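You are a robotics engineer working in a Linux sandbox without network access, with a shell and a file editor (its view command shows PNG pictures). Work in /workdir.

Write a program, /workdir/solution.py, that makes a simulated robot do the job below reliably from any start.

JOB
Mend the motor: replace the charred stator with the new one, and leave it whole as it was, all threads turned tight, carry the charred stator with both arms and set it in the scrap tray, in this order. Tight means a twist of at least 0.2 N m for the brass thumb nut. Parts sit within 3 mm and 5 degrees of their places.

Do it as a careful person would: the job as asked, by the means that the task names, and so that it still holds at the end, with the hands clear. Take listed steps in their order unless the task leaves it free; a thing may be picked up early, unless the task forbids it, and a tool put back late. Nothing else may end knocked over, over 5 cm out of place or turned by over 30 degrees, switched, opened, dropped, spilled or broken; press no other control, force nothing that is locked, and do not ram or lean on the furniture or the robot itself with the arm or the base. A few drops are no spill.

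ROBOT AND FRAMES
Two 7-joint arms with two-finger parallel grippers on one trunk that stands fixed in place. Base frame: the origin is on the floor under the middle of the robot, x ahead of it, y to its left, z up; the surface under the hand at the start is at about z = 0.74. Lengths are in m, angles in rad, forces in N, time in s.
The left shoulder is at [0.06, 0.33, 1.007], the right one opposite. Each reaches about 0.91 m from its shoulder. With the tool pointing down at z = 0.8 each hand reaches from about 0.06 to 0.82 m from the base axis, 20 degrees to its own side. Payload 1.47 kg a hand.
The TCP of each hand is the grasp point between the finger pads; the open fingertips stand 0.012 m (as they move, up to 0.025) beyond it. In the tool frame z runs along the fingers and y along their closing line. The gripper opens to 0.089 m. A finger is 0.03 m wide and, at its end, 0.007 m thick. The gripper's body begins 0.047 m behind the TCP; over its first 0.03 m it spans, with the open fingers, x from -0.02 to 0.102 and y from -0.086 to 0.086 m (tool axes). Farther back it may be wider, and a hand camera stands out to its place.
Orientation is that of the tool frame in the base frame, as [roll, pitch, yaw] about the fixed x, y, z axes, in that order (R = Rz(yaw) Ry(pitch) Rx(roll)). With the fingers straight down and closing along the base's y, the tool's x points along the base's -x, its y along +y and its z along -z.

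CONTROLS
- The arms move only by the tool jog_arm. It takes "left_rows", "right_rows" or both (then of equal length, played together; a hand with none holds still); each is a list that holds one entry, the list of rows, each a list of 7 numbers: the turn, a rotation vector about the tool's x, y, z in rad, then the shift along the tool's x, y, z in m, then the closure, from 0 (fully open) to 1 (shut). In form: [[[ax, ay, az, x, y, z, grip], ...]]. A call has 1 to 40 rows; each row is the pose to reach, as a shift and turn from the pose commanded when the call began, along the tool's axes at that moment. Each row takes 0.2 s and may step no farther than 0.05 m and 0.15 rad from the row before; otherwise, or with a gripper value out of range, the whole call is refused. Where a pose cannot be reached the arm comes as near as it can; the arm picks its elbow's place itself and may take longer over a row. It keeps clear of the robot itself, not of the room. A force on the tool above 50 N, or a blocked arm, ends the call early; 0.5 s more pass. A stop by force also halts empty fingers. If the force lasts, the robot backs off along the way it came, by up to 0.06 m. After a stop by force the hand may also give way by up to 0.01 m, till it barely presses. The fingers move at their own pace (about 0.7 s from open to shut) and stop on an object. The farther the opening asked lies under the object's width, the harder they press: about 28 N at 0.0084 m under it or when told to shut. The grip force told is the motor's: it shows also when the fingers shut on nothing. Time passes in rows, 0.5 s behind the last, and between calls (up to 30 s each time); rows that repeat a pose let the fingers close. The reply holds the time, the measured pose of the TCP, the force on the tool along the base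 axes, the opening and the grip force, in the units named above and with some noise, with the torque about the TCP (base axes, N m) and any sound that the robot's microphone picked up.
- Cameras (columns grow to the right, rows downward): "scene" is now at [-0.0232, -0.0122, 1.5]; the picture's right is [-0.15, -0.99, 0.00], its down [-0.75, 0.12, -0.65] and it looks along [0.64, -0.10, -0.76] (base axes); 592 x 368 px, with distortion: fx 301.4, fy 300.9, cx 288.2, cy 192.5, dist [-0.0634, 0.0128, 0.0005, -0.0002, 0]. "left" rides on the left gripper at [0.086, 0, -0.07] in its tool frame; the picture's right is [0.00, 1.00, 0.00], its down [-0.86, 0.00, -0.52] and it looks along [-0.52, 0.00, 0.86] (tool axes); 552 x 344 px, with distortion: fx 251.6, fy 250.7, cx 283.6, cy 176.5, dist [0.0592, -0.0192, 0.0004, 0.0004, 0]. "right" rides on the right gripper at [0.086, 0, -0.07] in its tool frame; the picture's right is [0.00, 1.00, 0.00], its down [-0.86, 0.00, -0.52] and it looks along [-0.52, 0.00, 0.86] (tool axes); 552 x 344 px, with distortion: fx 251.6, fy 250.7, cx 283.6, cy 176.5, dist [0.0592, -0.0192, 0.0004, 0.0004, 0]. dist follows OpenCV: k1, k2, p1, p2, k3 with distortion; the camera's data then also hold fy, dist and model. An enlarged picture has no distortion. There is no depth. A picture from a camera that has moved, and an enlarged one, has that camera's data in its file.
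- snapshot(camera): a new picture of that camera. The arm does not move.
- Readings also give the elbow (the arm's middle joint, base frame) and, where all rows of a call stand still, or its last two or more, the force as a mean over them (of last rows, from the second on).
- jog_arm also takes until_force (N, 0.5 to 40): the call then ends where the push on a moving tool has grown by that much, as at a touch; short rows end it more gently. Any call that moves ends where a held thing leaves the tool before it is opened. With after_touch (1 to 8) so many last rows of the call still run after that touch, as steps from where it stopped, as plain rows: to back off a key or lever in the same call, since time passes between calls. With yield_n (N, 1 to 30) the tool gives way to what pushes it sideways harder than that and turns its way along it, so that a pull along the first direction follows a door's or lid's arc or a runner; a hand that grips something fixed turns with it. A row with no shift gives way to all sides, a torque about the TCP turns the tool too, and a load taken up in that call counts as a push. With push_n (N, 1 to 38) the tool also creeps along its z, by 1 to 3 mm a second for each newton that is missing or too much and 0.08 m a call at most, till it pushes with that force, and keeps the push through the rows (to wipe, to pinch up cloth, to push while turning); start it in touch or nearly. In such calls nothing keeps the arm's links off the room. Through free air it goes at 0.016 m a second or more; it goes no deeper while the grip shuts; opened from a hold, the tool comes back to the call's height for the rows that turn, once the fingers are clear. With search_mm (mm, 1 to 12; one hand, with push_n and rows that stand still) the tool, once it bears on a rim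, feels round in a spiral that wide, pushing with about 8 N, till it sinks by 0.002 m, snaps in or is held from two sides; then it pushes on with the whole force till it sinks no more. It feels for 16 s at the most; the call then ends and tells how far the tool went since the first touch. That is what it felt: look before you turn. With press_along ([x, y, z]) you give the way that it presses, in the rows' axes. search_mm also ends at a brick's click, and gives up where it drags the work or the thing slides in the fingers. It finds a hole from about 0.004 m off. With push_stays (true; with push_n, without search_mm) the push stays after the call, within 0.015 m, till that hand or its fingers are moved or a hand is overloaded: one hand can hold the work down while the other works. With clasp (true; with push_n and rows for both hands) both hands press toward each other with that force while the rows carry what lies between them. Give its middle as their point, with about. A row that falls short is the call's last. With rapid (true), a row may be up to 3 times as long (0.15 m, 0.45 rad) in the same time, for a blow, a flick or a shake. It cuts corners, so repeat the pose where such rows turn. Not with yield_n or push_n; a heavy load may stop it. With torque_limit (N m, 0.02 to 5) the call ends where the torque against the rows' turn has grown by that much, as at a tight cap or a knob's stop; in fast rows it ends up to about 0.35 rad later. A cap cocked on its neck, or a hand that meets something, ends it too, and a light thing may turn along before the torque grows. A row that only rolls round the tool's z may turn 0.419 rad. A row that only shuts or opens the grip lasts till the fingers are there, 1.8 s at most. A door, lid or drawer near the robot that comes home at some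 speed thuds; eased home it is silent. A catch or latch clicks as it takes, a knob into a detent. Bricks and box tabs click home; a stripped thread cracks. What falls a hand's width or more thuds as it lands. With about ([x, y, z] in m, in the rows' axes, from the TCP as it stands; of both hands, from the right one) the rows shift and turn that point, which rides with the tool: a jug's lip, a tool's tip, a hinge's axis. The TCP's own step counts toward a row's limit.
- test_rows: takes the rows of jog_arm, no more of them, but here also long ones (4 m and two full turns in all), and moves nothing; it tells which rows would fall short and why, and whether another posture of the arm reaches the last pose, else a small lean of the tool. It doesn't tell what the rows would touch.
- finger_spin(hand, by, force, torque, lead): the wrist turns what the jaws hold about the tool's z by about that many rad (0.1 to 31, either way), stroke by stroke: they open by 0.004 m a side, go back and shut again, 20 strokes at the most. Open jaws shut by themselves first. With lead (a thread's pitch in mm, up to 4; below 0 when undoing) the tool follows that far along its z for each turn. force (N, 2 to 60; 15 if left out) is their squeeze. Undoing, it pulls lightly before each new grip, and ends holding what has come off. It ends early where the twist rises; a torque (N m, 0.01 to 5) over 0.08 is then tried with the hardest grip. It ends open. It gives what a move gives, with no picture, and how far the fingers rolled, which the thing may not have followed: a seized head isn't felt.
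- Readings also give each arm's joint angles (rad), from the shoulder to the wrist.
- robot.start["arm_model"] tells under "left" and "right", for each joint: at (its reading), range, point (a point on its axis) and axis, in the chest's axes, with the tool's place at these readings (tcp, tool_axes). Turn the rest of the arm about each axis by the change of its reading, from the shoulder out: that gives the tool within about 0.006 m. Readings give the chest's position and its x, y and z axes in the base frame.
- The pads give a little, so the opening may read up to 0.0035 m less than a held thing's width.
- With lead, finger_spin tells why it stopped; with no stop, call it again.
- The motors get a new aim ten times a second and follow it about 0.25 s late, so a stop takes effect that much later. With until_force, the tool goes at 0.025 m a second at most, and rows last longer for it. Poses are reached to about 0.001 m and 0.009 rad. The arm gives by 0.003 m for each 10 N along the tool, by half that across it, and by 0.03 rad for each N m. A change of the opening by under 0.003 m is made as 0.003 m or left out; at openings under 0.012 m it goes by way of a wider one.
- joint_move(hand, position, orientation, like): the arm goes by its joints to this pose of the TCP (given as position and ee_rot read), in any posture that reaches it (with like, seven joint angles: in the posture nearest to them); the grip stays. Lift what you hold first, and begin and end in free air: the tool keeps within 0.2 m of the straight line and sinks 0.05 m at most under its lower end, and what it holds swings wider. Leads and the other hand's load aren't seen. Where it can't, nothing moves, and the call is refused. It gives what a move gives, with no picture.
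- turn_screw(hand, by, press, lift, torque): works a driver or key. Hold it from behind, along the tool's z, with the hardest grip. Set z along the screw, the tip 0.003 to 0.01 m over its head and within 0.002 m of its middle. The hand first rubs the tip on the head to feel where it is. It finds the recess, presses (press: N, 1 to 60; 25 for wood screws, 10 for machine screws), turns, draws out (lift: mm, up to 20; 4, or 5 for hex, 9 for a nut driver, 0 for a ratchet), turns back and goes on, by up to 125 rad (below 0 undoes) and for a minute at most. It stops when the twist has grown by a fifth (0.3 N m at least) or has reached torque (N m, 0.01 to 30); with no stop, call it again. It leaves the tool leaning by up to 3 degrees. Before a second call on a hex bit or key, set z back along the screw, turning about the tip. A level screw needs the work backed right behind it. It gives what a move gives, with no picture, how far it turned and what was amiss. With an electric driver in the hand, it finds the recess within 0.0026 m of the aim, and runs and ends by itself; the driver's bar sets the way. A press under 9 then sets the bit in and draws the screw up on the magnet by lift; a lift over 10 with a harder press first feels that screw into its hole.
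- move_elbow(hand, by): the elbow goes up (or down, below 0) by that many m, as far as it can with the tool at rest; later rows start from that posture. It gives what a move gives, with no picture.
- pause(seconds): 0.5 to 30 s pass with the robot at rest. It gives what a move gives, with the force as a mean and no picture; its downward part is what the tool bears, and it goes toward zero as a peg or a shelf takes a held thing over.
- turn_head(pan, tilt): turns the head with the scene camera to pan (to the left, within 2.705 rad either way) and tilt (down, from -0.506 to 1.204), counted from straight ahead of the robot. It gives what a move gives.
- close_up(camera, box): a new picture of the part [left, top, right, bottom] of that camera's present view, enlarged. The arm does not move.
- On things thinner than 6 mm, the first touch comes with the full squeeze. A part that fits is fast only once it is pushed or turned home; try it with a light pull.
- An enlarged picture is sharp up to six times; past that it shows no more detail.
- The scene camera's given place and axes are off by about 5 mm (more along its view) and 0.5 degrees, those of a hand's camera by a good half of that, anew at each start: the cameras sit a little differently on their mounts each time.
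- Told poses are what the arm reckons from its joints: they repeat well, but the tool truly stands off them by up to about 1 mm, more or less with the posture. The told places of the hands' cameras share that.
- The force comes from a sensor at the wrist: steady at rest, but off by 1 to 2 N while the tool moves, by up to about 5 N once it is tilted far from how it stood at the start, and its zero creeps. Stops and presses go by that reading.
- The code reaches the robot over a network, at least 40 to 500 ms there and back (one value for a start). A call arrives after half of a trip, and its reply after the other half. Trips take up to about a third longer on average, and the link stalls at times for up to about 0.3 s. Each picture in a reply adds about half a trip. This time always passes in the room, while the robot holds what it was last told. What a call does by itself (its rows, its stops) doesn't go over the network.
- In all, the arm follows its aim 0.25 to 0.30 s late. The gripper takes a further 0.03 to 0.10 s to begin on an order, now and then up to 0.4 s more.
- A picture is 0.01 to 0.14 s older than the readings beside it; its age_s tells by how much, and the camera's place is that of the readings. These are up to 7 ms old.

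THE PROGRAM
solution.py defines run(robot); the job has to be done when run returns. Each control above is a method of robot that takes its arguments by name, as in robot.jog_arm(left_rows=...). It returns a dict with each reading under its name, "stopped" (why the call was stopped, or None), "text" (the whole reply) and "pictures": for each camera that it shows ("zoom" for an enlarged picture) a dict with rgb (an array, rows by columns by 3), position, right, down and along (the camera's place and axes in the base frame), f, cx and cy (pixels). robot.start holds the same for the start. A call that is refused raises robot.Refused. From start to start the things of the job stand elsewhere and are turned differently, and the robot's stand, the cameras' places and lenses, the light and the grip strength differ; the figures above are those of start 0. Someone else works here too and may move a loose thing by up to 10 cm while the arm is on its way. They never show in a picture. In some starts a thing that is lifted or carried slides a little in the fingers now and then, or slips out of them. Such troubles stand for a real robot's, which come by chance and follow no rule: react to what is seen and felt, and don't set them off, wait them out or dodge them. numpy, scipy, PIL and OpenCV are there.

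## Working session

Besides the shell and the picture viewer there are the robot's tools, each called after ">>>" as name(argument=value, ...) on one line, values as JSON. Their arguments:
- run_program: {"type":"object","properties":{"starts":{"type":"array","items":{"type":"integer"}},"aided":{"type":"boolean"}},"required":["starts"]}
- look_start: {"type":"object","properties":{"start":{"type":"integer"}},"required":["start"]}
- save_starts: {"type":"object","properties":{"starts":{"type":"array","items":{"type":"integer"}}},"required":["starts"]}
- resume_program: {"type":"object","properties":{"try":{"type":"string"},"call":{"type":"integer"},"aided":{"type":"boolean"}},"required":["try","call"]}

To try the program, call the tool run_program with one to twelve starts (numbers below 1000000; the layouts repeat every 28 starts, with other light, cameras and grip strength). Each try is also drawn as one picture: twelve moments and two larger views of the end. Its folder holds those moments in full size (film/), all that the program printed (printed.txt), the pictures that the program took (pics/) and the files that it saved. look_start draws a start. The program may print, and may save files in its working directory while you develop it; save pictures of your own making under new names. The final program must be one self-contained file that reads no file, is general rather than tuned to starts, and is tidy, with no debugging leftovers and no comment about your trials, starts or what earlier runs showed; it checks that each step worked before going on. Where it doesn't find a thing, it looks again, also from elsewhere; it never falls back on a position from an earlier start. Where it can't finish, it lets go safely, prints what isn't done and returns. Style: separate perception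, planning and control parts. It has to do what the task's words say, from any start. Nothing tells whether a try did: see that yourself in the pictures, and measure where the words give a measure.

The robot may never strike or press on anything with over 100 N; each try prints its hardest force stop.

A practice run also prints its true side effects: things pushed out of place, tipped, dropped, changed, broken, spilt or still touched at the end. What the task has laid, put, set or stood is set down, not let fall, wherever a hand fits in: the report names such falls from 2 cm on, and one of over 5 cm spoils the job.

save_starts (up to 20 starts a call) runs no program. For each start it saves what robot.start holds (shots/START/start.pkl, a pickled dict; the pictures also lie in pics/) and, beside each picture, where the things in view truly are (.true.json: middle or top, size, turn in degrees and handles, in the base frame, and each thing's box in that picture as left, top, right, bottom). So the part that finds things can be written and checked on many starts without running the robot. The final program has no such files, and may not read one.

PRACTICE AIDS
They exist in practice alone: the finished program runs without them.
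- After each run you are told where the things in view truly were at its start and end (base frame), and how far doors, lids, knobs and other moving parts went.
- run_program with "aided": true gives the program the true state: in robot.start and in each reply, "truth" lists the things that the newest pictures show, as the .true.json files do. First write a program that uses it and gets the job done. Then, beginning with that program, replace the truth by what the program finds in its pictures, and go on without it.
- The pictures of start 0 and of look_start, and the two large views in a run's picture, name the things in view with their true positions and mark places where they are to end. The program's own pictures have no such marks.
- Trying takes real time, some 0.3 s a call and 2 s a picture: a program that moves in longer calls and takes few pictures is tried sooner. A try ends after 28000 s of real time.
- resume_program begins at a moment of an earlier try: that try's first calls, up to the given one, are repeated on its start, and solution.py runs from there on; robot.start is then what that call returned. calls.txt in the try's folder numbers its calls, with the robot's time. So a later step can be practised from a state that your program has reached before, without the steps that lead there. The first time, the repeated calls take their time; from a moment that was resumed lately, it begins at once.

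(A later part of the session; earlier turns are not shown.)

```bash
cd /workdir && cat src/00_head.py src/10_see.py
```

```text
"""Mend the fan motor: swap its charred stator for the new one and scrap the charred one.

The file has four parts: perception (pictures to places), planning (places to poses), control
(poses to robot calls) and the job, which runs the steps in their order and checks each one.
Lengths are in m, angles in rad, forces in N. Places are in the robot's base frame, and the place
of a round thing is the middle of its top.
"""
from dataclasses import dataclass, replace

import cv2
import numpy as np
from scipy.optimize import least_squares
from scipy.spatial.transform import Rotation

UP = np.array([0.0, 0.0, 1.0])
THIRD = 2 * np.pi / 3

# Sizes of the things. A name that ends in _Z is the height of a top above the floor.
TABLE_Z = 0.74
MOTOR_RADIUS, STUD_CIRCLE = 0.098, 0.088
RIM_Z, FLANGE_Z, BEARING_Z, STUD_Z = 0.793, 0.797, 0.810, 0.811
NUT_Z, HUB_Z, SHAFT_Z = 0.825, 0.829, 0.865
NUT_HEIGHT, BEARING_HEIGHT, COVER_HEIGHT, STATOR_HEIGHT = 0.028, 0.011, 0.036, 0.12
STATOR_RADIUS, STATOR_WEIGHT, COVER_WEIGHT = 0.076, 17.0, 3.2
BLOCK_RADIUS, BLOCK_Z, BLOCK_LIFT = 0.045, 0.77, 0.014
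TRAY_HALF, TRAY_WALL, TRAY_RIM_Z, TRAY_FLOOR_Z = 0.11, 0.003, 0.775, 0.744
LEAD, THREAD_TURN = 0.001 / (2 * np.pi), 40.0  # rise per rad, and the turn from loose to seated
TIGHT = 0.2  # N m


class Trouble(Exception):
    """A step that could not be done."""


def unit(angle):
    """The level unit vector with this bearing."""
    return np.array([np.cos(angle), np.sin(angle), 0.0])


def wrap(angle, period=2 * np.pi):
    return (angle + period / 2) % period - period / 2


def at_height(points, z):
    return np.asarray(points) * [1, 1, 0] + z * UP


def apart(a, b):
    """The level distance between points."""
    return np.linalg.norm((np.asarray(a) - b)[..., :2], axis=-1)


def direction(start, end):
    """The bearing of the way from start to end."""
    way = np.asarray(end) - start
    return np.arctan2(way[..., 1], way[..., 0])


def triad(centre, yaw, z):
    """The three places on the stud circle."""
    return [at_height(centre + STUD_CIRCLE * unit(yaw + k * THIRD), z) for k in range(3)]


@dataclass(frozen=True)
class Tray:
    """The square tray; its yaw lies within 45 degrees of straight ahead."""

    middle: np.ndarray
    yaw: float

    @property
    def axes(self):
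        """The normals of its far wall and of its left wall."""
        return np.array([unit(self.yaw), unit(self.yaw + np.pi / 2)])

    def distance(self, points):
        beyond = np.abs((np.asarray(points) - self.middle) @ self.axes.T) - TRAY_HALF
        return np.linalg.norm(np.maximum(beyond, 0), axis=-1)

    def slid(self, legs):
        return Tray(self.middle + np.asarray(legs) @ self.axes, self.yaw)


# ------------------------------------------------------------------------------------------------
# Perception
# ------------------------------------------------------------------------------------------------

# Tones (log brightness, redness, yellowness) less those of the table's wood, and their spreads.
MAROON = (-0.43, 0.34, -0.165), (0.35, 0.14, 0.10)
ZINC = (-0.22, -0.19, -0.25), (0.30, 0.08, 0.08)
WINDINGS = (-0.90, 0.00, -0.15), (0.50, 0.30, 0.25)
WOOD = (0.0, 0.0, 0.0), (0.35, 0.08, 0.08)

# Round things as level circles: radius, height above the thing's top, and whether the picture
# turns brighter (1), darker (-1) or either (0) outward across the circle.
SHAFT_END = ((0.0045, 0.0, 1), (0.0075, 0.0, 0))
NUT = ((0.0030, 0.0, 1), (0.0120, 0.0, 0))
STUD = ((0.0020, 0.0, 0), (0.0030, -0.001, 0))
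HOLE = ((0.0040, 0.0, 0),)
BEARING = ((0.0083, 0.0, 1), (0.0168, 0.0, 0))
COVER = ((0.0085, 0.0, 0), (0.0225, -0.0035, 0), (MOTOR_RADIUS, FLANGE_Z - HUB_Z, 0))
HOUSING = ((0.078, -0.001, 0), (0.085, 0.0, 0), (0.0945, 0.0, 0), (MOTOR_RADIUS, 0.0, 0))
STATOR = SHAFT_END + ((STATOR_RADIUS, -0.08, 0),)
MOTOR = SHAFT_END + ((MOTOR_RADIUS, FLANGE_Z - SHAFT_Z, 0),)
BLOCK = ((0.0085, 0.0, 1), (BLOCK_RADIUS, 0.0, 0))
LEAST_SCORE = 0.33


class View:
    """A picture with its camera; mount corrects the told place (3) and axes (3) of the camera."""

    def __init__(self, picture, mount=np.zeros(6)):
        self.picture = picture
        told = np.array([picture["right"], picture["down"], picture["along"]], float).T
        self.position = np.array(picture["position"], float) + told @ mount[:3]
        self.axes = told @ Rotation.from_rotvec(mount[3:]).as_matrix()

    def project(self, points):
        local = (np.asarray(points) - self.position) @ self.axes
        depth = np.maximum(local[..., 2], 1e-3)
        x, y = np.clip(local[..., 0] / depth, -1.6, 1.6), np.clip(local[..., 1] / depth, -1.6, 1.6)
        k1, k2, p1, p2, k3 = self.picture.get("dist", (0, 0, 0, 0, 0))
        r2 = x * x + y * y
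        k = 1 + r2 * (k1 + r2 * (k2 + r2 * k3))
        u = x * k + 2 * p1 * x * y + p2 * (r2 + 2 * x * x)
        v = y * k + p1 * (r2 + 2 * y * y) + 2 * p2 * x * y
        f = self.picture["f"]
        return np.stack([f * u + self.picture["cx"],
                         self.picture.get("fy", f) * v + self.picture["cy"]], -1)

    def shows(self, points, margin=2):
        pixels = self.project(points)
        size = np.array(self.picture["rgb"].shape[1::-1])
        return np.all((pixels >= margin) & (pixels <= size - 1 - margin), -1)

    def colours(self, points):
        """The colours at a two-dimensional array of points."""
        pixels = self.project(points).astype(np.float32)
        rgb = np.asarray(self.picture["rgb"], np.float32)
        return np.maximum(cv2.remap(rgb, pixels, None, cv2.INTER_CUBIC, None, cv2.BORDER_REPLICATE), 0)

    def tones(self, points):
        logs = np.log(self.colours(points) + 4)
        return np.stack([logs.mean(-1), logs[..., 0] - logs[..., 1], logs[..., 1] - logs[..., 2]], -1)

    def pixel_size(self, point):
        return float((point - self.position) @ self.axes[:, 2]) / self.picture["f"]


def level_grid(centre, half, step):
    """A square of level points round the centre; its first index runs along x."""
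    ticks = np.arange(-int(half / step), int(half / step) + 1) * step
    return centre + np.stack(np.broadcast_arrays(ticks[:, None], ticks[None, :], 0.0), -1)


def mean_under(image, kernel):
    kernel = np.asarray(kernel, np.float32)
    return cv2.filter2D(image.astype(np.float32), -1, kernel / np.abs(kernel).sum(),
                        borderType=cv2.BORDER_CONSTANT)


def likeness(tones, wood, kind):
    return np.exp(-0.5 * (((tones - wood - kind[0]) / kind[1]) ** 2).sum(-1))


def peak(score):
    return np.unravel_index(np.argmax(score), score.shape)


def square_size(offsets, yaw):
    """Half the side of the square of this yaw on which each offset lies."""
    return np.maximum(np.abs(offsets @ unit(yaw)), np.abs(offsets @ unit(yaw + np.pi / 2)))


class Survey:
    """The table as the head sees it, good to a few centimetres."""

    STEP = 0.004

    def __init__(self, view):
        self.view = view
        self.grid = level_grid(np.array([0.65, -0.05, TABLE_Z]), 0.8, self.STEP)
        self.shown = view.shows(self.grid) & (np.abs(self.grid[..., 0] - 0.68) < 0.36)
        self.tones = view.tones(self.grid)
        tones = self.tones[self.shown & (np.abs(self.grid[..., 1]) < 0.5)]
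        tones = tones[tones[:, 2] > np.median(tones[:, 2])]
        self.wood = np.median(tones[tones[:, 0] > np.median(tones[:, 0])], 0)
        self.bare = likeness(self.tones, self.wood, WOOD) * self.shown
        self.around = level_grid(np.zeros(3), 0.2, self.STEP)

    def _layer(self, z, kind):
        return likeness(self.view.tones(self.grid + (z - TABLE_Z) * UP), self.wood, kind) * self.shown

    def _disc(self, z, kind, radius, allowed=True):
        """The best disc of this kind that has bare wood before and beside it."""
        distance = np.linalg.norm(self.around, axis=-1)
        before = (np.abs(distance - radius - 0.03) < 0.015) & (self.around[..., 0] < 0)
        score = (mean_under(self._layer(z, kind), distance < radius)
                 * np.sqrt(np.maximum(mean_under(self.bare, before), 0)) * allowed)
        best = peak(score)
        return self.grid[best].copy() if score[best] > 0.25 else None

    def motor(self):
        return self._disc(0.80, MAROON, MOTOR_RADIUS)

    def stator(self, others):
        """The stator that stands free, apart from the other things."""
        allowed = np.all([apart(self.grid, other) > 0.14 for other in others], 0)
        return self._disc(0.79, WINDINGS, STATOR_RADIUS, allowed)

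    def tray(self):
        zinc = self._layer(0.76, ZINC)
        found = []
        for yaw in np.radians(np.arange(-45, 45, 5)):
            size = square_size(self.around, yaw)
            corners = (size < TRAY_HALF) & (np.linalg.norm(self.around, axis=-1) > TRAY_HALF)
            score = (mean_under(zinc, size < TRAY_HALF) * mean_under(zinc, corners)
                     * mean_under(self.bare, np.abs(size - TRAY_HALF - 0.02) < 0.01))
            found.append((score.max(), yaw, self.grid[peak(score)].copy()))
        score, yaw, middle = max(found, key=lambda f: f[0])
        return Tray(middle, yaw) if score > 0.05 else None

    def front_edge(self, motor):
        """How far the table reaches from the motor's middle toward the robot."""
        reach = np.arange(MOTOR_RADIUS + 0.04, 0.4, 0.002)
        across = np.linspace(-0.3, 0.3, 61)
        points = motor + np.stack(np.broadcast_arrays(-reach[:, None], across[None, :], 0.0), -1)
        brightness = np.percentile(self.view.tones(points)[..., 0], 70, axis=1)
        darker = np.flatnonzero(brightness < np.maximum.accumulate(brightness) - 0.16)
        return reach[darker[0] if len(darker) else -1]


def ring_scores(view, rings, grid, step):
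    """For each point of a level grid, how well the rings round it lie on edges (up to 1)."""
    middle = grid[len(grid) // 2, len(grid) // 2]
    faint = 0.02 * step / view.pixel_size(middle)
    total = 0.0
    for radius, rise, sign in rings:
        pad = int(radius / step) + 3
        plane = level_grid(middle + rise * UP, (len(grid) // 2 + pad + 0.5) * step, step)
        tones = cv2.GaussianBlur(view.tones(plane), (0, 0), 0.8) * view.shows(plane)[..., None]
        gx, gy = np.gradient(tones, axis=(0, 1)) * cv2.erode(view.shows(plane).astype(np.uint8), None)[..., None]
        offsets = level_grid(np.zeros(3), (pad + 0.5) * step, step)
        band = np.maximum(1 - np.abs(np.linalg.norm(offsets, axis=-1) - radius) / step, 0)
        angle = np.arctan2(offsets[..., 1], offsets[..., 0])
        if sign:
            size = sign * np.sqrt(gx[..., 0] ** 2 + gy[..., 0] ** 2 + 4 * faint ** 2)
            parts = (gx[..., 0] / size, np.cos(angle)), (gy[..., 0] / size, np.sin(angle))
        else:
            size = (gx ** 2 + gy ** 2).sum(-1) + faint ** 2
            parts = (((gx ** 2 - gy ** 2).sum(-1) / size, np.cos(2 * angle)),
                     (2 * (gx * gy).sum(-1) / size, np.sin(2 * angle)))
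        for field, wave in parts:
            total = total + mean_under(field, band * wave)[pad:-pad, pad:-pad] * np.abs(band * wave).sum() / band.sum()
    return total / len(rings)


def edge_offsets(view, points, normals, sign, width):
    """How far along each normal the nearest strong edge lies, and how strong it is."""
    ticks = np.linspace(-width, width, 25)
    samples = points[:, None] + ticks[None, :, None] * normals[:, None]
    slope = np.gradient(cv2.GaussianBlur(view.colours(samples), (7, 1), 1.5), axis=1)
    strength = np.maximum(sign * slope.mean(-1), 0) if sign else np.linalg.norm(slope, axis=-1) / 1.7
    best = np.argmax(strength * np.exp(-(ticks / width) ** 2), 1)
    top = strength[np.arange(len(points)), best]
    near = np.maximum(strength - 0.6 * top[:, None], 0) * (np.abs(np.arange(25) - best[:, None]) <= 5) + 1e-9
    return near @ ticks / near.sum(1), top / (top + 1.5) * view.shows(points, 4)


def robust_solve(matrix, values, weights, priors, scale):
    """Least squares that drops outliers; priors are the spreads of the unknowns about zero."""
    trust = weights
    for _ in range(6):
        normal = matrix.T @ (matrix * trust[:, None]) + np.diag((scale / np.asarray(priors)) ** 2)
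        solution = np.linalg.solve(normal, matrix.T @ (values * trust))
        trust = weights / (1 + ((values - matrix @ solution) / scale) ** 2) ** 2
    return solution


def fit_rings(view, rings, centre, z_spread=1e-5):
    """Move the centre till the rings lie on the picture's edges to a fraction of a pixel."""
    centre = np.array(centre, float)
    for _ in range(3):
        pixel, rows, values, weights = view.pixel_size(centre), [], [], []
        for index, (radius, rise, sign) in enumerate(rings):
            count = int(np.clip(2 * np.pi * radius / pixel, 36, 240))
            normals = np.array([unit(a) for a in np.arange(count) * 2 * np.pi / count])
            points = centre + rise * UP + radius * normals
            offsets, strength = edge_offsets(view, points, normals, sign, min(3 * pixel, 0.7 * radius))
            rays = points - view.position
            rows.append(np.c_[normals[:, :2], -(rays * normals).sum(1) / rays[:, 2],
                              np.tile(np.eye(len(rings))[index], (count, 1))])
            values.append(offsets)
            weights.append(strength)
        centre += robust_solve(np.vstack(rows), np.concatenate(values), np.concatenate(weights),
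                               [0.01, 0.01, z_spread] + [0.0002] * len(rings), 0.5 * pixel)[:3]
    return centre


def find_rings(view, rings, guess, span, others=()):
    """The place of a round thing within span of the guess and apart from the others, or None."""
    if not view.shows(guess, -150):
        return None
    step = max(0.7 * view.pixel_size(guess), min(ring[0] for ring in rings) / 60)
    grid = level_grid(guess, span, step)
    scores = ring_scores(view, rings, grid, step)
    for other in others:
        scores[apart(grid, other) < 0.02] = 0
    best = peak(scores)
    return fit_rings(view, rings, grid[best]) if scores[best] > LEAST_SCORE else None


def find_triad(view, rings, centre):
    """The yaw of three round things on the stud circle about the centre."""
    step = 0.7 * view.pixel_size(centre)
    grid = level_grid(centre, STUD_CIRCLE + 0.004, step)
    slack = np.ones((2 * int(0.0012 / step) + 1,) * 2)
    scores = cv2.dilate(ring_scores(view, rings, grid, step).astype(np.float32), slack)
    yaws = np.arange(-THIRD / 2, THIRD / 2, 0.002)
    angles = yaws[:, None] + THIRD * np.arange(3)
    cells = np.rint(STUD_CIRCLE / step * np.array([np.cos(angles), np.sin(angles)])).astype(int)
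    total = scores[tuple(cells + len(grid) // 2)].sum(1)
    return yaws[np.argmax(np.convolve(np.tile(total, 3), np.ones(9), "same")[len(yaws):-len(yaws)])]


def triad_yaw(centre, guess, points):
    """The yaw that the points found on the stud circle give, or None if there are none."""
    errors = [wrap(direction(centre, point) - guess, THIRD) for point in points
              if point is not None and abs(apart(point, centre) - STUD_CIRCLE) < 0.0025]
    return guess + np.median(errors) if errors else None


def find_tray(view, guess, span, turn):
    """The tray by the line between its grey rim and the warm wood round it, or None."""
    step, middle = 0.003, at_height(guess.middle, TRAY_RIM_Z)
    grid, around = level_grid(middle, span + 0.18, step), level_grid(np.zeros(3), 0.18, step)
    warmth, shown = view.tones(grid)[..., 1:].sum(-1), view.shows(grid)
    warmth = np.clip(warmth, *np.percentile(warmth[shown], [10, 70]))
    warmth = (warmth - (warmth.min() + warmth.max()) / 2) * shown
    found = []
    for yaw in guess.yaw + np.arange(-turn, turn, 0.03):
        beyond = square_size(around, yaw) - TRAY_HALF
        score = mean_under(warmth, np.sign(beyond) * (np.abs(beyond) < 0.012)) * (apart(grid, middle) < span)
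        found.append((score.max(), yaw, grid[peak(score)]))
    score, yaw, middle = max(found, key=lambda f: f[0])
    if score < 0.06:
        return None
    for width in (0.007, 0.005, 0.004):
        normals = np.repeat([unit(yaw + k * np.pi / 2) for k in range(4)], 40, 0)
        along = np.tile(np.linspace(-0.085, 0.085, 40), 4)
        points = middle + TRAY_HALF * normals + along[:, None] * np.cross(UP, normals)
        offsets, strength = edge_offsets(view, points, normals, 0, width)
        *shift, twist, _ = robust_solve(np.c_[normals[:, :2], -along, np.ones(len(along))], offsets,
                                        strength, [0.01, 0.01, 0.1, 0.003], 0.0015)
        middle, yaw = middle + [*shift, 0], yaw + twist
    return Tray(at_height(middle, TABLE_Z), wrap(yaw, np.pi / 2))


def crossing(rays):
    """The point nearest to rays, each given by two points."""
    matrix, values = np.zeros((3, 3)), np.zeros(3)
    for origin, through in rays:
        way = (through - origin) / np.linalg.norm(through - origin)
        across = np.eye(3) - np.outer(way, way)
        matrix, values = matrix + across, values + across @ origin
    return np.linalg.solve(matrix, values)


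def fit_mount(pictures, shaft, yaw):
    """How a hand camera sits on its mount, from pictures of the shut motor at several rolls.

    Gives the mount, the motor's middle and its yaw, or None if too few marks were seen.
    """
    def marks(centre, turn, play=np.zeros(3)):
        return [at_height(centre + play, SHAFT_Z)] + triad(centre, turn, NUT_Z)

    seen = []
    for picture in pictures:
        view = View(picture)
        for index, mark in enumerate(marks(shaft, yaw)):
            found = find_rings(view, NUT if index else SHAFT_END, mark, 0.012)
            if found is not None:
                seen.append((picture, index, view.project(found)))

    def misses(x):
        points = marks(shaft + [*x[6:8], 0], yaw + x[8], np.r_[x[9:], 0])
        pixels = [View(picture, x[:6]).project(points[index]) - pixel for picture, index, pixel in seen]
        return np.r_[x / ([0.003] * 3 + [0.006] * 3 + [0.05, 0.05, 0.5, 0.0003, 0.0003]), np.ravel(pixels) / 0.3]

    rough = least_squares(misses, np.zeros(11), x_scale=0.001, loss="soft_l1")
    fit = least_squares(misses, rough.x, x_scale=0.001, loss="cauchy", f_scale=2.0)
    if np.sum(np.linalg.norm(fit.fun[11:].reshape(-1, 2), axis=1) < 2.5) < 8:
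        return None
    return fit.x[:6], shaft + [*fit.x[6:8], 0], yaw + fit.x[8]
```

```bash
cd /workdir && cat src/20_plan.py
```

```text
# ------------------------------------------------------------------------------------------------
# Planning
# ------------------------------------------------------------------------------------------------

SIDE = {"left": 1, "right": -1}
OPEN = 0.089
REACH = 0.628  # from shoulder to wrist, a little short of a straight arm
WRIST_TURN = 2.85  # of the heading, either way from the arm's bearing
TRAVEL_Z = 0.935  # a hand at this height clears all that stands on the table
CAMERA, CAMERA_LEAN = np.array([0.086, 0.0, -0.07]), 0.54  # at this lean it looks straight down
FREE_SHIFT = 0.03  # what was moved no farther than this needs no putting back

# The gripper's knuckles, body and camera as balls in the tool frame: x, y, z, radius.
GRIPPER = np.array([[0, 0.04, -0.06, 0.022], [0, -0.04, -0.06, 0.022], [0, 0, -0.10, 0.04],
                    [0.05, 0, -0.072, 0.025], [0.085, 0, -0.072, 0.025], [0.085, 0, -0.10, 0.025]])


class Pose:
    """A pose of the tool. The camera stands out toward the heading, the fingers lean that way by
    lean, and roll turns the tool about the fingers' axis. The position may be many points."""

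    def __init__(self, position, heading, lean=0.0, roll=0.0):
        self.position, self.angles = np.array(position, float), np.array([heading, lean, roll], float)
        self.axes = Rotation.from_euler("ZYZ", [heading, np.pi - lean, np.pi + roll]).as_matrix()

    def shifted(self, shift):
        return Pose(self.position + shift, *self.angles)

    def backed(self, distance):
        return self.shifted(-distance * self.axes[:, 2])

    def blend(self, other, share):
        return Pose(self.position + share * (other.position - self.position),
                    *(self.angles + share * (other.angles - self.angles)))


def shoulder(hand):
    return np.array([0.06, 0.33 * SIDE[hand], 1.007])


def bearing(hand, points):
    return direction(shoulder(hand), points)


def stretch(hand, pose):
    """How far the wrist is from the shoulder at this pose; infinite where it cannot turn so far."""
    axis = pose.axes[:, 2]
    way = pose.position - 0.2468 * axis - shoulder(hand)
    length = np.hypot(way @ axis, np.linalg.norm(np.cross(way, axis), axis=-1) - 0.076)
    return np.where(np.abs(pose.angles[0] - bearing(hand, pose.position)) < WRIST_TURN, length, np.inf)


def within_reach(hand, pose, limit=REACH + 0.012):
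    """The pose, drawn toward the shoulder if it lies too far out."""
    while limit < stretch(hand, pose) < np.inf:
        pose = pose.shifted(-0.002 * unit(bearing(hand, pose.position)))
    return pose


def room(pose, posts):
    """The gap between the gripper and the nearest post; a post is its top's middle and a radius."""
    balls = pose.position + GRIPPER[:, :3] @ pose.axes.T
    gaps = [np.hypot(np.maximum(apart(balls, top) - radius, 0), np.maximum(balls[:, 2] - top[2], 0))
            - GRIPPER[:, 3] for top, radius in posts]
    return np.min(gaps, initial=1.0)


def look_pose(hand, target, rise=0.0, aside=0.0):
    """The pose at which the hand's camera looks straight down on the target, or beside it."""
    heading = bearing(hand, target)
    camera = at_height(target, max(target[2] + 0.165, 1.005) + rise) + aside * unit(heading + np.pi / 2)
    pose = Pose(camera, heading, CAMERA_LEAN)
    return within_reach(hand, pose.shifted(-pose.axes @ CAMERA), REACH)


def calibration_pose(hand, shaft, roll):
    """A pose that points the fingers at the motor, so that it stays in view at any roll."""
    poses = [Pose(at_height(shaft, HUB_Z), bearing(hand, shaft), lean, roll).backed(0.14)
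             for lean in np.arange(0.2, 0.75, 0.05)]
    return next((pose for pose in poses if stretch(hand, pose) < REACH), poses[-1])


@dataclass(frozen=True)
class Pinch:
    """How one hand holds an upright thing of this width, with the fingers down to this depth."""

    hand: str
    width: float
    depth: float
    lean: float = 0.0
    turn: float = 0.0  # of the hand's heading from the thing's
    gap: float = 0.006  # between each open finger and the thing

    def pose(self, top, heading):
        heading = heading + self.turn
        ahead = 0.015 * np.cos(self.lean) * np.clip(1.3 * self.lean, 0, 0.65)
        tips = top + ahead * unit(heading) + (0.015 * abs(np.sin(self.lean)) - self.depth) * UP
        beyond = np.interp(self.width, [0.025, 0.045, 0.06, OPEN], [0.025, 0.0235, 0.021, 0.0123])
        return Pose(tips, heading, self.lean).backed(beyond)


NUT_PINCH = Pinch("right", 0.0245, 0.0155, gap=0.005)
BEARING_PINCH = Pinch("right", 0.035, 0.009)
COVER_PINCH = Pinch("left", 0.045, 0.018, gap=0.008)
SHAFT_PINCH = Pinch("right", 0.015, 0.04, gap=0.012)
WALL_PINCH = Pinch("left", TRAY_WALL, 0.014, gap=0.0065)


def both_hands(upper):
    """The grip in which both hands hold a stator's shaft from opposite sides, one over the other."""
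    return tuple(replace(SHAFT_PINCH, hand=hand, turn=0.0 if hand == "left" else -np.pi,
                         depth=0.0306 if hand == upper else 0.0645,
                         lean=-np.pi / 4 if hand == upper else -np.pi / 6) for hand in SIDE)


BOTH_HEADINGS = np.radians(np.arange(45, 136, 5))


def effort(grip, places, heading):
    """The greatest stretch of an arm that holds a thing at each of these places in turn."""
    return np.max([stretch(pinch.hand, pinch.pose(top, heading)) for pinch in grip for top in places], 0)


def best_heading(grip, places, headings, posts=()):
    """The heading that keeps the arms in reach and the grippers off the posts, and its merit."""
    def merit(heading):
        spare = REACH - effort(grip, places, heading)
        gap = min(room(pinch.pose(places[0], heading).backed(back), posts)
                  for pinch in grip for back in (0.0, 0.03, 0.06))
        return 3 * min(spare, 0) + min(gap - 0.015, 0) + 0.02 * min(spare, 0.04) - 1e-5 * abs(heading - middle)

    middle = np.mean(headings)
    heading = max(headings, key=merit)
    return heading, merit(heading)


def free_heading(pinch, places, posts):
    """The best heading for one hand on a round thing."""
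    return best_heading((pinch,), places, bearing(pinch.hand, places[0]) + np.linspace(-2.4, 2.4, 33), posts)[0]


def leaning(pinch, places, headings=None):
    """The pinch with the least lean that reaches all the places, at all the headings if given."""
    for lean in np.arange(0.0, 0.71, 0.05):
        pinch = replace(pinch, lean=lean)
        if all(effort((pinch,), [top], heading) < REACH for top in places
               for heading in headings or [bearing(pinch.hand, top)]):
            break
    return pinch


def nearer_hand(point):
    return min(SIDE, key=lambda hand: apart(shoulder(hand), point))


def plan_strokes(nut, least=0.85):
    """The pinch that turns this nut, and the least and greatest heading of its strokes."""
    hand = nearer_hand(nut)
    ahead, places = bearing(hand, nut), [at_height(nut, NUT_Z + 0.02)]
    pinch = leaning(replace(NUT_PINCH, hand=hand), places, [ahead - least, ahead + least])
    for half in np.arange(2.4, 0.3, -0.05):
        if max(effort((pinch,), places, ahead + side * half) for side in (-1, 1)) < REACH:
            break
    half = min(half, 1.0) if pinch.lean else half
    return pinch, ahead - half, ahead + half


def plan_carry(start, goal, height, posts):
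    """The two-hand grip for a stator's way from start to goal, and its heading at both ends."""
    plans = []
    for upper in SIDE:
        grip = both_hands(upper)
        (first, merit), (last, other) = [best_heading(grip, [top, at_height(top, height)], BOTH_HEADINGS, posts)
                                         for top in (start, goal)]
        plans.append((merit + other, grip, first, last))
    merit, *plan = max(plans, key=lambda p: p[0])
    if merit < -0.05:
        raise Trouble("the hands cannot both reach the stator's shaft")
    return plan


def spiral(step, turns):
    """Level shifts to feel for a hole with, nearest first."""
    return [np.zeros(3)] + [ring * step * unit(2 * np.pi * k / (6 * ring))
                            for ring in range(1, turns + 1) for k in range(6 * ring)]


STAND_Z = TABLE_Z + STATOR_HEIGHT  # of a stator that stands on the table
SCRAP_Z = TRAY_FLOOR_Z + STATOR_HEIGHT
COVER_OFF_Z, BEARING_OFF_Z = SHAFT_Z + 0.012 + COVER_HEIGHT, SHAFT_Z + 0.008 + BEARING_HEIGHT
OVER_MOTOR_Z, OVER_TRAY_Z = STUD_Z + 0.008 + STATOR_HEIGHT, TRAY_RIM_Z + 0.012 + STATOR_HEIGHT


def two_hands_reach(points, low, high, moved=True):
    """Whether both hands reach a stator's shaft at these points, with more to spare if it has yet
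    to be moved there."""
    places = [at_height(points, low), at_height(points, high)]
    efforts = [effort(both_hands(upper), places, heading) for upper in SIDE for heading in BOTH_HEADINGS]
    return np.min(efforts, 0) < np.where(moved, REACH - 0.003, REACH + 0.006)


def scrap_place(tray):
    """Where in the tray the stator goes: toward the right arm, which has the longer way."""
    return at_height(tray.middle - 0.02 * tray.axes[1], SCRAP_Z)


class Bench:
    """What is known of the table: the things on it and the spots kept free for later steps."""

    def __init__(self, motor, stator, tray, depth):
        self.motor, self.yaw, self.tray, self.cover = motor, 0.0, tray, None
        self.depth, self.front = depth, motor[0] - depth  # of the table before the motor; its edge
        self.stators = {"new": stator}  # those outside the motor
        self.parked = {}  # nuts and the bearing
        self.kept = {}

    def posts(self, *without):
        """What a gripper could meet above the table, but for the things at the given places."""
        posts = [(at_height(self.motor, SHAFT_Z), 0.008), (at_height(self.motor, HUB_Z), 0.023),
                 (at_height(self.motor, BEARING_Z), 0.075), (at_height(self.motor, FLANGE_Z), MOTOR_RADIUS)]
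        posts += [(at_height(stud, STUD_Z if index in self.parked else NUT_Z), 0.012)
                  for index, stud in enumerate(triad(self.motor, self.yaw, 0.0))]
        for top in self.stators.values():
            posts += [(top, 0.008), (top - 0.07 * UP, STATOR_RADIUS)]
        return [post for post in posts if all(apart(post[0], place) > 0.01 for place in without)]

    def on_table(self, points):
        """How far the points lie behind the table's front edge."""
        return points[..., 0] - self.front

    def tray_moves(self, discs):
        """All slides of the tray, along its two axes in turn, that bring it in reach of both hands."""
        ticks = [0.01 * k for k in range(-18, 11) if abs(k) != 1]
        moves = np.array([[a, b] for a in ticks for b in ticks])
        places = np.array([scrap_place(self.tray.slid(legs)) for legs in moves])
        for legs, reached in zip(moves, two_hands_reach(places, SCRAP_Z, OVER_TRAY_Z, moves.any(1))):
            way = [self.tray.slid(legs * share) for share in ((0.5, 0), (1, 0), (1, 0.5), (1, 1))]
            corner = TRAY_HALF * np.abs(self.tray.axes[:, 0]).sum()
            gap = min([min(tray.distance(top) - radius for top, radius in discs) for tray in way]
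                      + [self.on_table(tray.middle) - corner + 0.04 for tray in way])
            if reached:
                yield legs, gap

    def plan_tray(self):
        """The slide of the tray, and with it a spot where the charred stator can wait."""
        if "charred" in self.stators:
            spots = self.stators["charred"][None]
            discs, free = [(self.motor, MOTOR_RADIUS), (spots[0], STATOR_RADIUS)], np.ones(1)
        else:
            spots = level_grid(at_height(self.motor, STAND_Z) + [-0.13, 0.1, 0], 0.15, 0.005).reshape(-1, 3)
            spots = spots[(spots[:, 0] < self.motor[0] - 0.03) & two_hands_reach(spots, STAND_Z, OVER_MOTOR_Z)]
            free = np.minimum(apart(spots, self.motor) - MOTOR_RADIUS - STATOR_RADIUS, self.on_table(spots) - 0.01)
            free = np.minimum(free, apart(spots, self.stators["new"]) - 2 * STATOR_RADIUS - 0.1)
            discs = [(self.motor, MOTOR_RADIUS)]
        plans = []
        for legs, gap in self.tray_moves(discs):
            gaps = np.minimum(free, self.tray.slid(legs).distance(spots) - STATOR_RADIUS)
            best = np.argmax(np.minimum(gaps, 0.025) + 0.002 * spots[:, 1])
            cost = 0.04 * np.linalg.norm(legs) + 0.002 * np.count_nonzero(legs)
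            plans.append((min(gap, gaps[best], 0.02) - cost, legs, spots[best]))
        if not plans:
            raise Trouble("the tray cannot be brought in reach of both hands")
        return max(plans, key=lambda plan: plan[0])[1:]

    def plan_stage(self):
        """The nearest spot at which both hands reach the new stator; its own if they do there."""
        start = self.stators["new"]
        if two_hands_reach(start, start[2], OVER_MOTOR_Z, moved=False):
            return start
        spots = level_grid(start, 0.3, 0.005).reshape(-1, 3)
        reached = two_hands_reach(spots, start[2], OVER_MOTOR_Z)
        discs = [(self.motor, MOTOR_RADIUS + 0.005)] + [(top, 0.018) for top in self.parked.values()]
        discs += [(top, STATOR_RADIUS) for name, top in self.stators.items() if name != "new"]
        gap = self.on_table(spots) - BLOCK_RADIUS
        for share in (0.4, 0.7, 1.0):
            for top, radius in discs:
                gap = np.minimum(gap, apart(start + share * (spots - start), top) - radius - STATOR_RADIUS)
        return spots[np.argmax(np.minimum(gap, 0.015) - 0.1 * apart(spots, start) + reached)]

    def plan_park(self, pinch, height):
        """A free spot before the motor for a small part of this height."""
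        spots = level_grid(at_height(self.motor, TABLE_Z + height), 0.34, 0.005).reshape(-1, 3)
        spots = spots[(spots[:, 0] < self.motor[0] - 0.11) & (self.on_table(spots) > 0.028)]
        discs = [(self.motor, MOTOR_RADIUS)] + [(top, 0.008) for top in self.parked.values()]
        discs += [(top, STATOR_RADIUS) for top in (*self.stators.values(), *self.kept.values())]
        gap = np.min([apart(spots, top) - radius for top, radius in discs] + [self.tray.distance(spots)], 0)
        merit = np.minimum(gap, 0.042) - 0.02 * apart(spots, self.kept["charred"])
        return next(spot for spot in spots[np.argsort(-merit)]
                    if effort((pinch,), [spot], bearing(pinch.hand, spot)) < REACH)
```

```bash
cd /workdir && cat src/30_control.py
```

```text
# ------------------------------------------------------------------------------------------------
# Control
# ------------------------------------------------------------------------------------------------

class Slip(Trouble):
    """The fingers do not have the thing that they should have."""


class Arm:
    """One arm: it turns poses into rows, and keeps count of the pose that was last commanded."""

    def __init__(self, rig, hand):
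        self.rig, self.hand, self.width, self.mount = rig, hand, OPEN, np.zeros(6)
        axes = self.axes
        self.command = self.position, axes
        heading = bearing(hand, self.position) + SIDE[hand] * self.read("joint angles")[6]
        heading += wrap(np.arctan2(axes[0, 1], -axes[1, 1]) - heading)
        self.aim = Pose(self.position, heading, np.arcsin(axes[:, 2] @ unit(heading)))
        self.lens = rig.reply["pictures"][hand]
        self.lens_place = (self.lens["position"] - self.position) @ axes
        self.lens_axes = {name: self.lens[name] @ axes for name in ("right", "down", "along")}

    def read(self, name):
        return np.array(self.rig.reply[f"{self.hand}_{name}"], float)

    @property
    def position(self):
        return self.read("position")

    @property
    def axes(self):
        return Rotation.from_euler("xyz", self.read("ee_rot")).as_matrix()

    @property
    def force(self):
        return self.read("mean force" if f"{self.hand}_mean force" in self.rig.reply else "force")

    def rows(self, path):
        """The rows for a path, which is a list of poses with the opening at each."""
        origin, axes = self.command
        rows, turn = [], np.zeros(3)
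        for pose, width in path:
            short = Rotation.from_matrix(axes.T @ pose.axes).as_rotvec()
            long = short * (1 - 2 * np.pi / max(np.linalg.norm(short), 1e-6))
            turn = min((short, long), key=lambda option: np.linalg.norm(option - turn))
            rows.append([float(x) for x in (*turn, *((pose.position - origin) @ axes), 1 - width / OPEN)])
        return rows

    def arrive(self, path, stopped):
        """Take note of where a call left the arm: at the path's end, or where it was stopped."""
        poses = [self.aim] + [pose for pose, _ in path]
        self.aim, self.width = path[-1]
        if stopped:
            position, axes = self.position, self.axes
            self.aim = min((a.blend(b, share) for a, b in zip(poses, poses[1:]) for share in np.linspace(0, 1, 11)),
                           key=lambda p: np.linalg.norm(p.position - position) + 0.02 * np.linalg.norm(p.axes - axes))
            if "row's line" not in stopped:
                self.aim, self.command = Pose(position, *self.aim.angles), (position, axes)
                return
        self.command = self.aim.position, self.aim.axes

    def line(self, goal, step=0.04, width=None, start=None):
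        start = start or self.aim
        count = int(np.ceil(max(np.linalg.norm(goal.position - start.position) / step,
                                np.abs(goal.angles - start.angles).sum() / 0.13, 1)))
        return [(start.blend(goal, k / count), self.width if width is None else width) for k in range(1, count + 1)]

    def route(self, goal, width=None):
        """A path that rises, crosses above all that stands on the table, and comes down."""
        height = min(max(self.aim.position[2], goal.position[2]), TRAVEL_Z)
        if apart(self.aim.position, goal.position) > 0.1 or np.abs(goal.angles - self.aim.angles).max() > 0.2 \
                or height < TRAVEL_Z - 0.04:
            height = TRAVEL_Z
        over = [pose.shifted(max(height - pose.position[2], 0) * UP) for pose in (self.aim, goal)]
        path = []
        for start, end in zip([self.aim] + over, over + [goal]):
            if np.any(start.position != end.position) or end is goal or np.any(start.angles != end.angles):
                path += self.line(end, 0.03, width, start)
        return [(within_reach(self.hand, pose), opening) for pose, opening in path]

    def travel(self, goal, width=None):
        path = self.route(goal, width)
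        self.rig.play({self: path + path[-1:]})

    def trim(self):
        """Count part of the arm's error as an error of the command; true if the error was small."""
        shift = self.position - self.aim.position
        turn = Rotation.from_matrix(self.axes @ self.aim.axes.T).as_rotvec()
        if np.abs(shift).max() < 0.0003 and np.abs(turn).max() < 0.005:
            return True
        if np.linalg.norm(shift) > 0.02:
            self.arrive([(self.aim, self.width)], "short")
            raise Trouble(f"the {self.hand} arm did not get to its place")
        self.command = (self.command[0] + 0.6 * shift,
                        Rotation.from_rotvec(0.6 * turn).as_matrix() @ self.command[1])
        return False

    def view(self, point=None, radius=None):
        """A new view of the hand's camera, enlarged round the point if one is given."""
        if point is not None:
            lens = dict(self.lens, position=self.position + self.axes @ self.lens_place,
                        **{name: self.axes @ axis for name, axis in self.lens_axes.items()})
            view, size = View(lens, self.mount), np.array(lens["rgb"].shape[1::-1])
            half = size / 2 * max(2 * radius / view.pixel_size(point) / size[1], 1 / 5)
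            if half[1] < 0.4 * size[1]:
                middle = np.clip(view.project(point), half, size - half)
                box = [int(x) for x in (*(middle - half), *(middle + half))]
                return View(self.rig.robot.close_up(camera=self.hand, box=box)["pictures"]["zoom"], self.mount)
        return View(self.rig.picture(self.hand), self.mount)


class Rig:
    """The robot with its two arms."""

    def __init__(self, robot):
        self.robot, self.reply = robot, robot.start
        self.arms = {hand: Arm(self, hand) for hand in SIDE}

    def picture(self, camera):
        return self.robot.snapshot(camera=camera)["pictures"][camera]

    def play(self, paths, **options):
        """Play the arms' paths together; true if they ended at a touch that was asked for."""
        length = max(len(path) for path in paths.values())
        paths = {arm: path + path[-1:] * (length - len(path)) for arm, path in paths.items()}
        for first in range(0, length, 40):
            parts = {arm: path[first:first + 40] for arm, path in paths.items()}
            rows = {f"{arm.hand}_rows": [arm.rows(part)] for arm, part in parts.items()}
            self.reply = self.robot.jog_arm(**rows, **options)
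            stopped = self.reply["stopped"]
            for arm, part in parts.items():
                arm.arrive(part, stopped)
            if stopped and "asked" in stopped:
                return True
            if stopped:
                raise (Slip if "left the tool" in stopped else Trouble)(stopped.split(";")[0])
        return False

    def stand(self, arms, rows=1):
        self.play({arm: [(arm.aim, arm.width)] * rows for arm in arms})

    def settle(self, arms):
        """Correct the commands till the arms stand where they are meant to."""
        for _ in range(3):
            if all([arm.trim() for arm in arms]):
                return
            self.stand(arms)

    def withdraw(self, *hands):
        """Bring these hands back beside the trunk, where they are out of the way and out of sight."""
        paths = {}
        for arm in (self.arms[hand] for hand in hands):
            place = [0.27, 0.39 * SIDE[arm.hand], 1.02]
            if apart(arm.aim.position, place) > 0.01:
                paths[arm] = arm.route(Pose(place, np.clip(arm.aim.angles[0], -2.3, 2.3)), OPEN)
        if paths:
            self.play(paths)

    def use(self, hand):
        """This hand's arm, with the other one out of its way."""
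        self.withdraw(*(other for other in SIDE if other != hand))
        return self.arms[hand]


class Hold:
    """A thing in one hand or in both. It is steered by its top and by its heading."""

    def __init__(self, rig, grip, top, heading):
        self.rig, self.top, self.heading = rig, np.array(top), heading
        self.pinches = {rig.arms[pinch.hand]: pinch for pinch in grip}
        self.tare, self.shut = np.zeros(3), False

    @property
    def force(self):
        return sum(arm.force for arm in self.pinches) - self.tare

    def _width(self, arm):
        return 0.0 if self.shut else self.pinches[arm].width + 2 * self.pinches[arm].gap

    def _follow(self, places, **options):
        """Move through places, each a top and a heading; true if a touch ended the move."""
        paths = {arm: [(pinch.pose(*place), self._width(arm)) for place in places]
                 for arm, pinch in self.pinches.items()}
        try:
            return self.rig.play(paths, **options)
        finally:
            arm, pinch = next(iter(self.pinches.items()))
            self.heading = arm.aim.angles[0] - pinch.turn
            self.top = np.mean([arm.aim.position - pinch.pose(np.zeros(3), self.heading).position
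                                for arm, pinch in self.pinches.items()], 0)

    def move(self, top=None, heading=None, step=0.01, turn=0.135, **options):
        top, heading = self.top if top is None else top, self.heading if heading is None else heading
        count = int(np.ceil(max(np.linalg.norm(top - self.top) / step, abs(heading - self.heading) / turn, 1)))
        return self._follow([(self.top + k / count * (top - self.top), self.heading + k / count * (heading - self.heading))
                             for k in range(1, count + 1)], **options)

    def jaws(self, shut):
        self.shut = shut
        self._follow([(self.top, self.heading)])

    def settle(self):
        self.rig.settle(list(self.pinches))

    def check(self):
        """Make sure by the openings that the thing is between the fingers."""
        for arm, pinch in self.pinches.items():
            if abs(arm.read("gripper_width") - pinch.width) > 0.0045:
                raise Slip(f"the {arm.hand} hand has not got hold of it")

    def take(self):
        """Come in along the fingers, feeling for anything in the way, and shut them."""
        poses = {arm: pinch.pose(self.top, self.heading) for arm, pinch in self.pinches.items()}
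        for arm in sorted(poses, key=lambda a: a.aim.position[0], reverse=True):
            arm.travel(poses[arm].backed(0.06), self._width(arm))
        self.rig.settle(list(poses))
        if self.rig.play({arm: arm.line(pose, 0.005) for arm, pose in poses.items()}, until_force=5):
            if any(np.linalg.norm(arm.position - pose.position) > 0.004 for arm, pose in poses.items()):
                raise Slip("something is in the fingers' way")
        self.settle()
        self.rig.stand(poses, 3)
        self.tare = self.tare + self.force
        self.jaws(True)
        self.check()

    def release(self):
        """Open the fingers and draw them back along their own axis."""
        self.shut = False
        self.rig.play({arm: [(arm.aim, self._width(arm))] * 2 + arm.line(arm.aim.backed(0.06), 0.012, self._width(arm))
                       for arm in self.pinches})

    def weigh(self):
        self.rig.stand(self.pinches, 3)
        return -self.force[2]

    def lift(self, z, weight=0.0):
        """Raise the thing straight up to this height; a heavy one is weighed as soon as it is off."""
        self.move(self.top + 0.012 * UP, step=0.002)
        if weight and not 0.8 * weight - 1 < self.weigh() < 1.2 * weight + 3:
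            raise Slip("the hands do not bear its weight")
        self.move(at_height(self.top, z), step=0.006)
        self.check()

    def carry(self, top, heading):
        """Bring the thing there: one hand goes over the top of all things, two hands go straight."""
        if len(self.pinches) > 1:
            self.move(top, heading, step=0.012, turn=0.05)
        else:
            (arm, pinch), = self.pinches.items()
            arm.travel(pinch.pose(top, heading))
            self.top, self.heading = np.array(top), heading
        self.check()

    def lower(self, z, force=2.5, step=0.0012):
        """Go straight down toward this height; true if the thing touched before it got there."""
        return self.move(at_height(self.top, z), step=step, until_force=force)

    def set_down(self, z):
        """Lower the thing till it stands, which should be with its top at this height."""
        touched = self.lower(z + 0.01, 3.0, 0.004) or self.lower(z - 0.01, 3.0, 0.0015)
        if not touched or abs(self.top[2] - z) > 0.012:
            raise Trouble("it does not stand where it should")

    def feed(self, z, shifts, turns=(), force=2.5):
        """Lower the thing past this height. Where it catches, try again shifted or turned a little."""
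        middle, heading = self.top, self.heading
        tries = [(shifts[0], 0.0)] + [(shifts[0], turn) for turn in turns] + [(shift, 0.0) for shift in shifts[1:]]
        for index, (shift, turn) in enumerate(tries):
            if index:
                self.move(self.top + 0.003 * UP)
                self.move(at_height(middle + shift, self.top[2]), heading + turn)
                self.settle()
            if not self.lower(z, force):
                return
        raise Trouble("it does not go in")

    def stroke(self, heading, z, **options):
        """Turn a nut to this heading while following it to this height."""
        upright = not any(pinch.lean for pinch in self.pinches.values())
        return self.move(at_height(self.top, z), heading, turn=0.41 if upright or options.get("rapid") else 0.135,
                         **options)

    def regrip(self, heading, z):
        """Open, turn back to this heading and shut again; the hand learns the nut's axis as it goes."""
        self._centre()
        self.jaws(False)
        self.stroke(heading, z)
        self.jaws(True)
        self.check()
        self._centre()
        self._follow([(self.top, self.heading)])

    def _centre(self):
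        (arm, pinch), = self.pinches.items()
        across = arm.aim.axes[:, 1]
        self.top = self.top + 0.3 * np.clip((arm.position - arm.aim.position) @ across, -0.001, 0.001) * across

    def comes_free(self):
        """Pull lightly; if the thing holds fast, go back."""
        top = self.top
        if not self.move(top + 0.0055 * UP, step=0.001, until_force=4):
            return True
        self.move(top)
        return False

    def twist(self, heading):
        """Turn on to this heading in small steps; gives the greatest twist that the nut took."""
        (arm, pinch), = self.pinches.items()
        twists = []
        for angle in np.linspace(self.heading, heading, int(abs(heading - self.heading) / 0.055))[1:]:
            self.move(heading=angle)
            twists.append((arm.read("moment") + np.cross(arm.position - self.top, self.force))[2])
        return np.convolve(twists, [0.5, 0.5], "valid").max()
```

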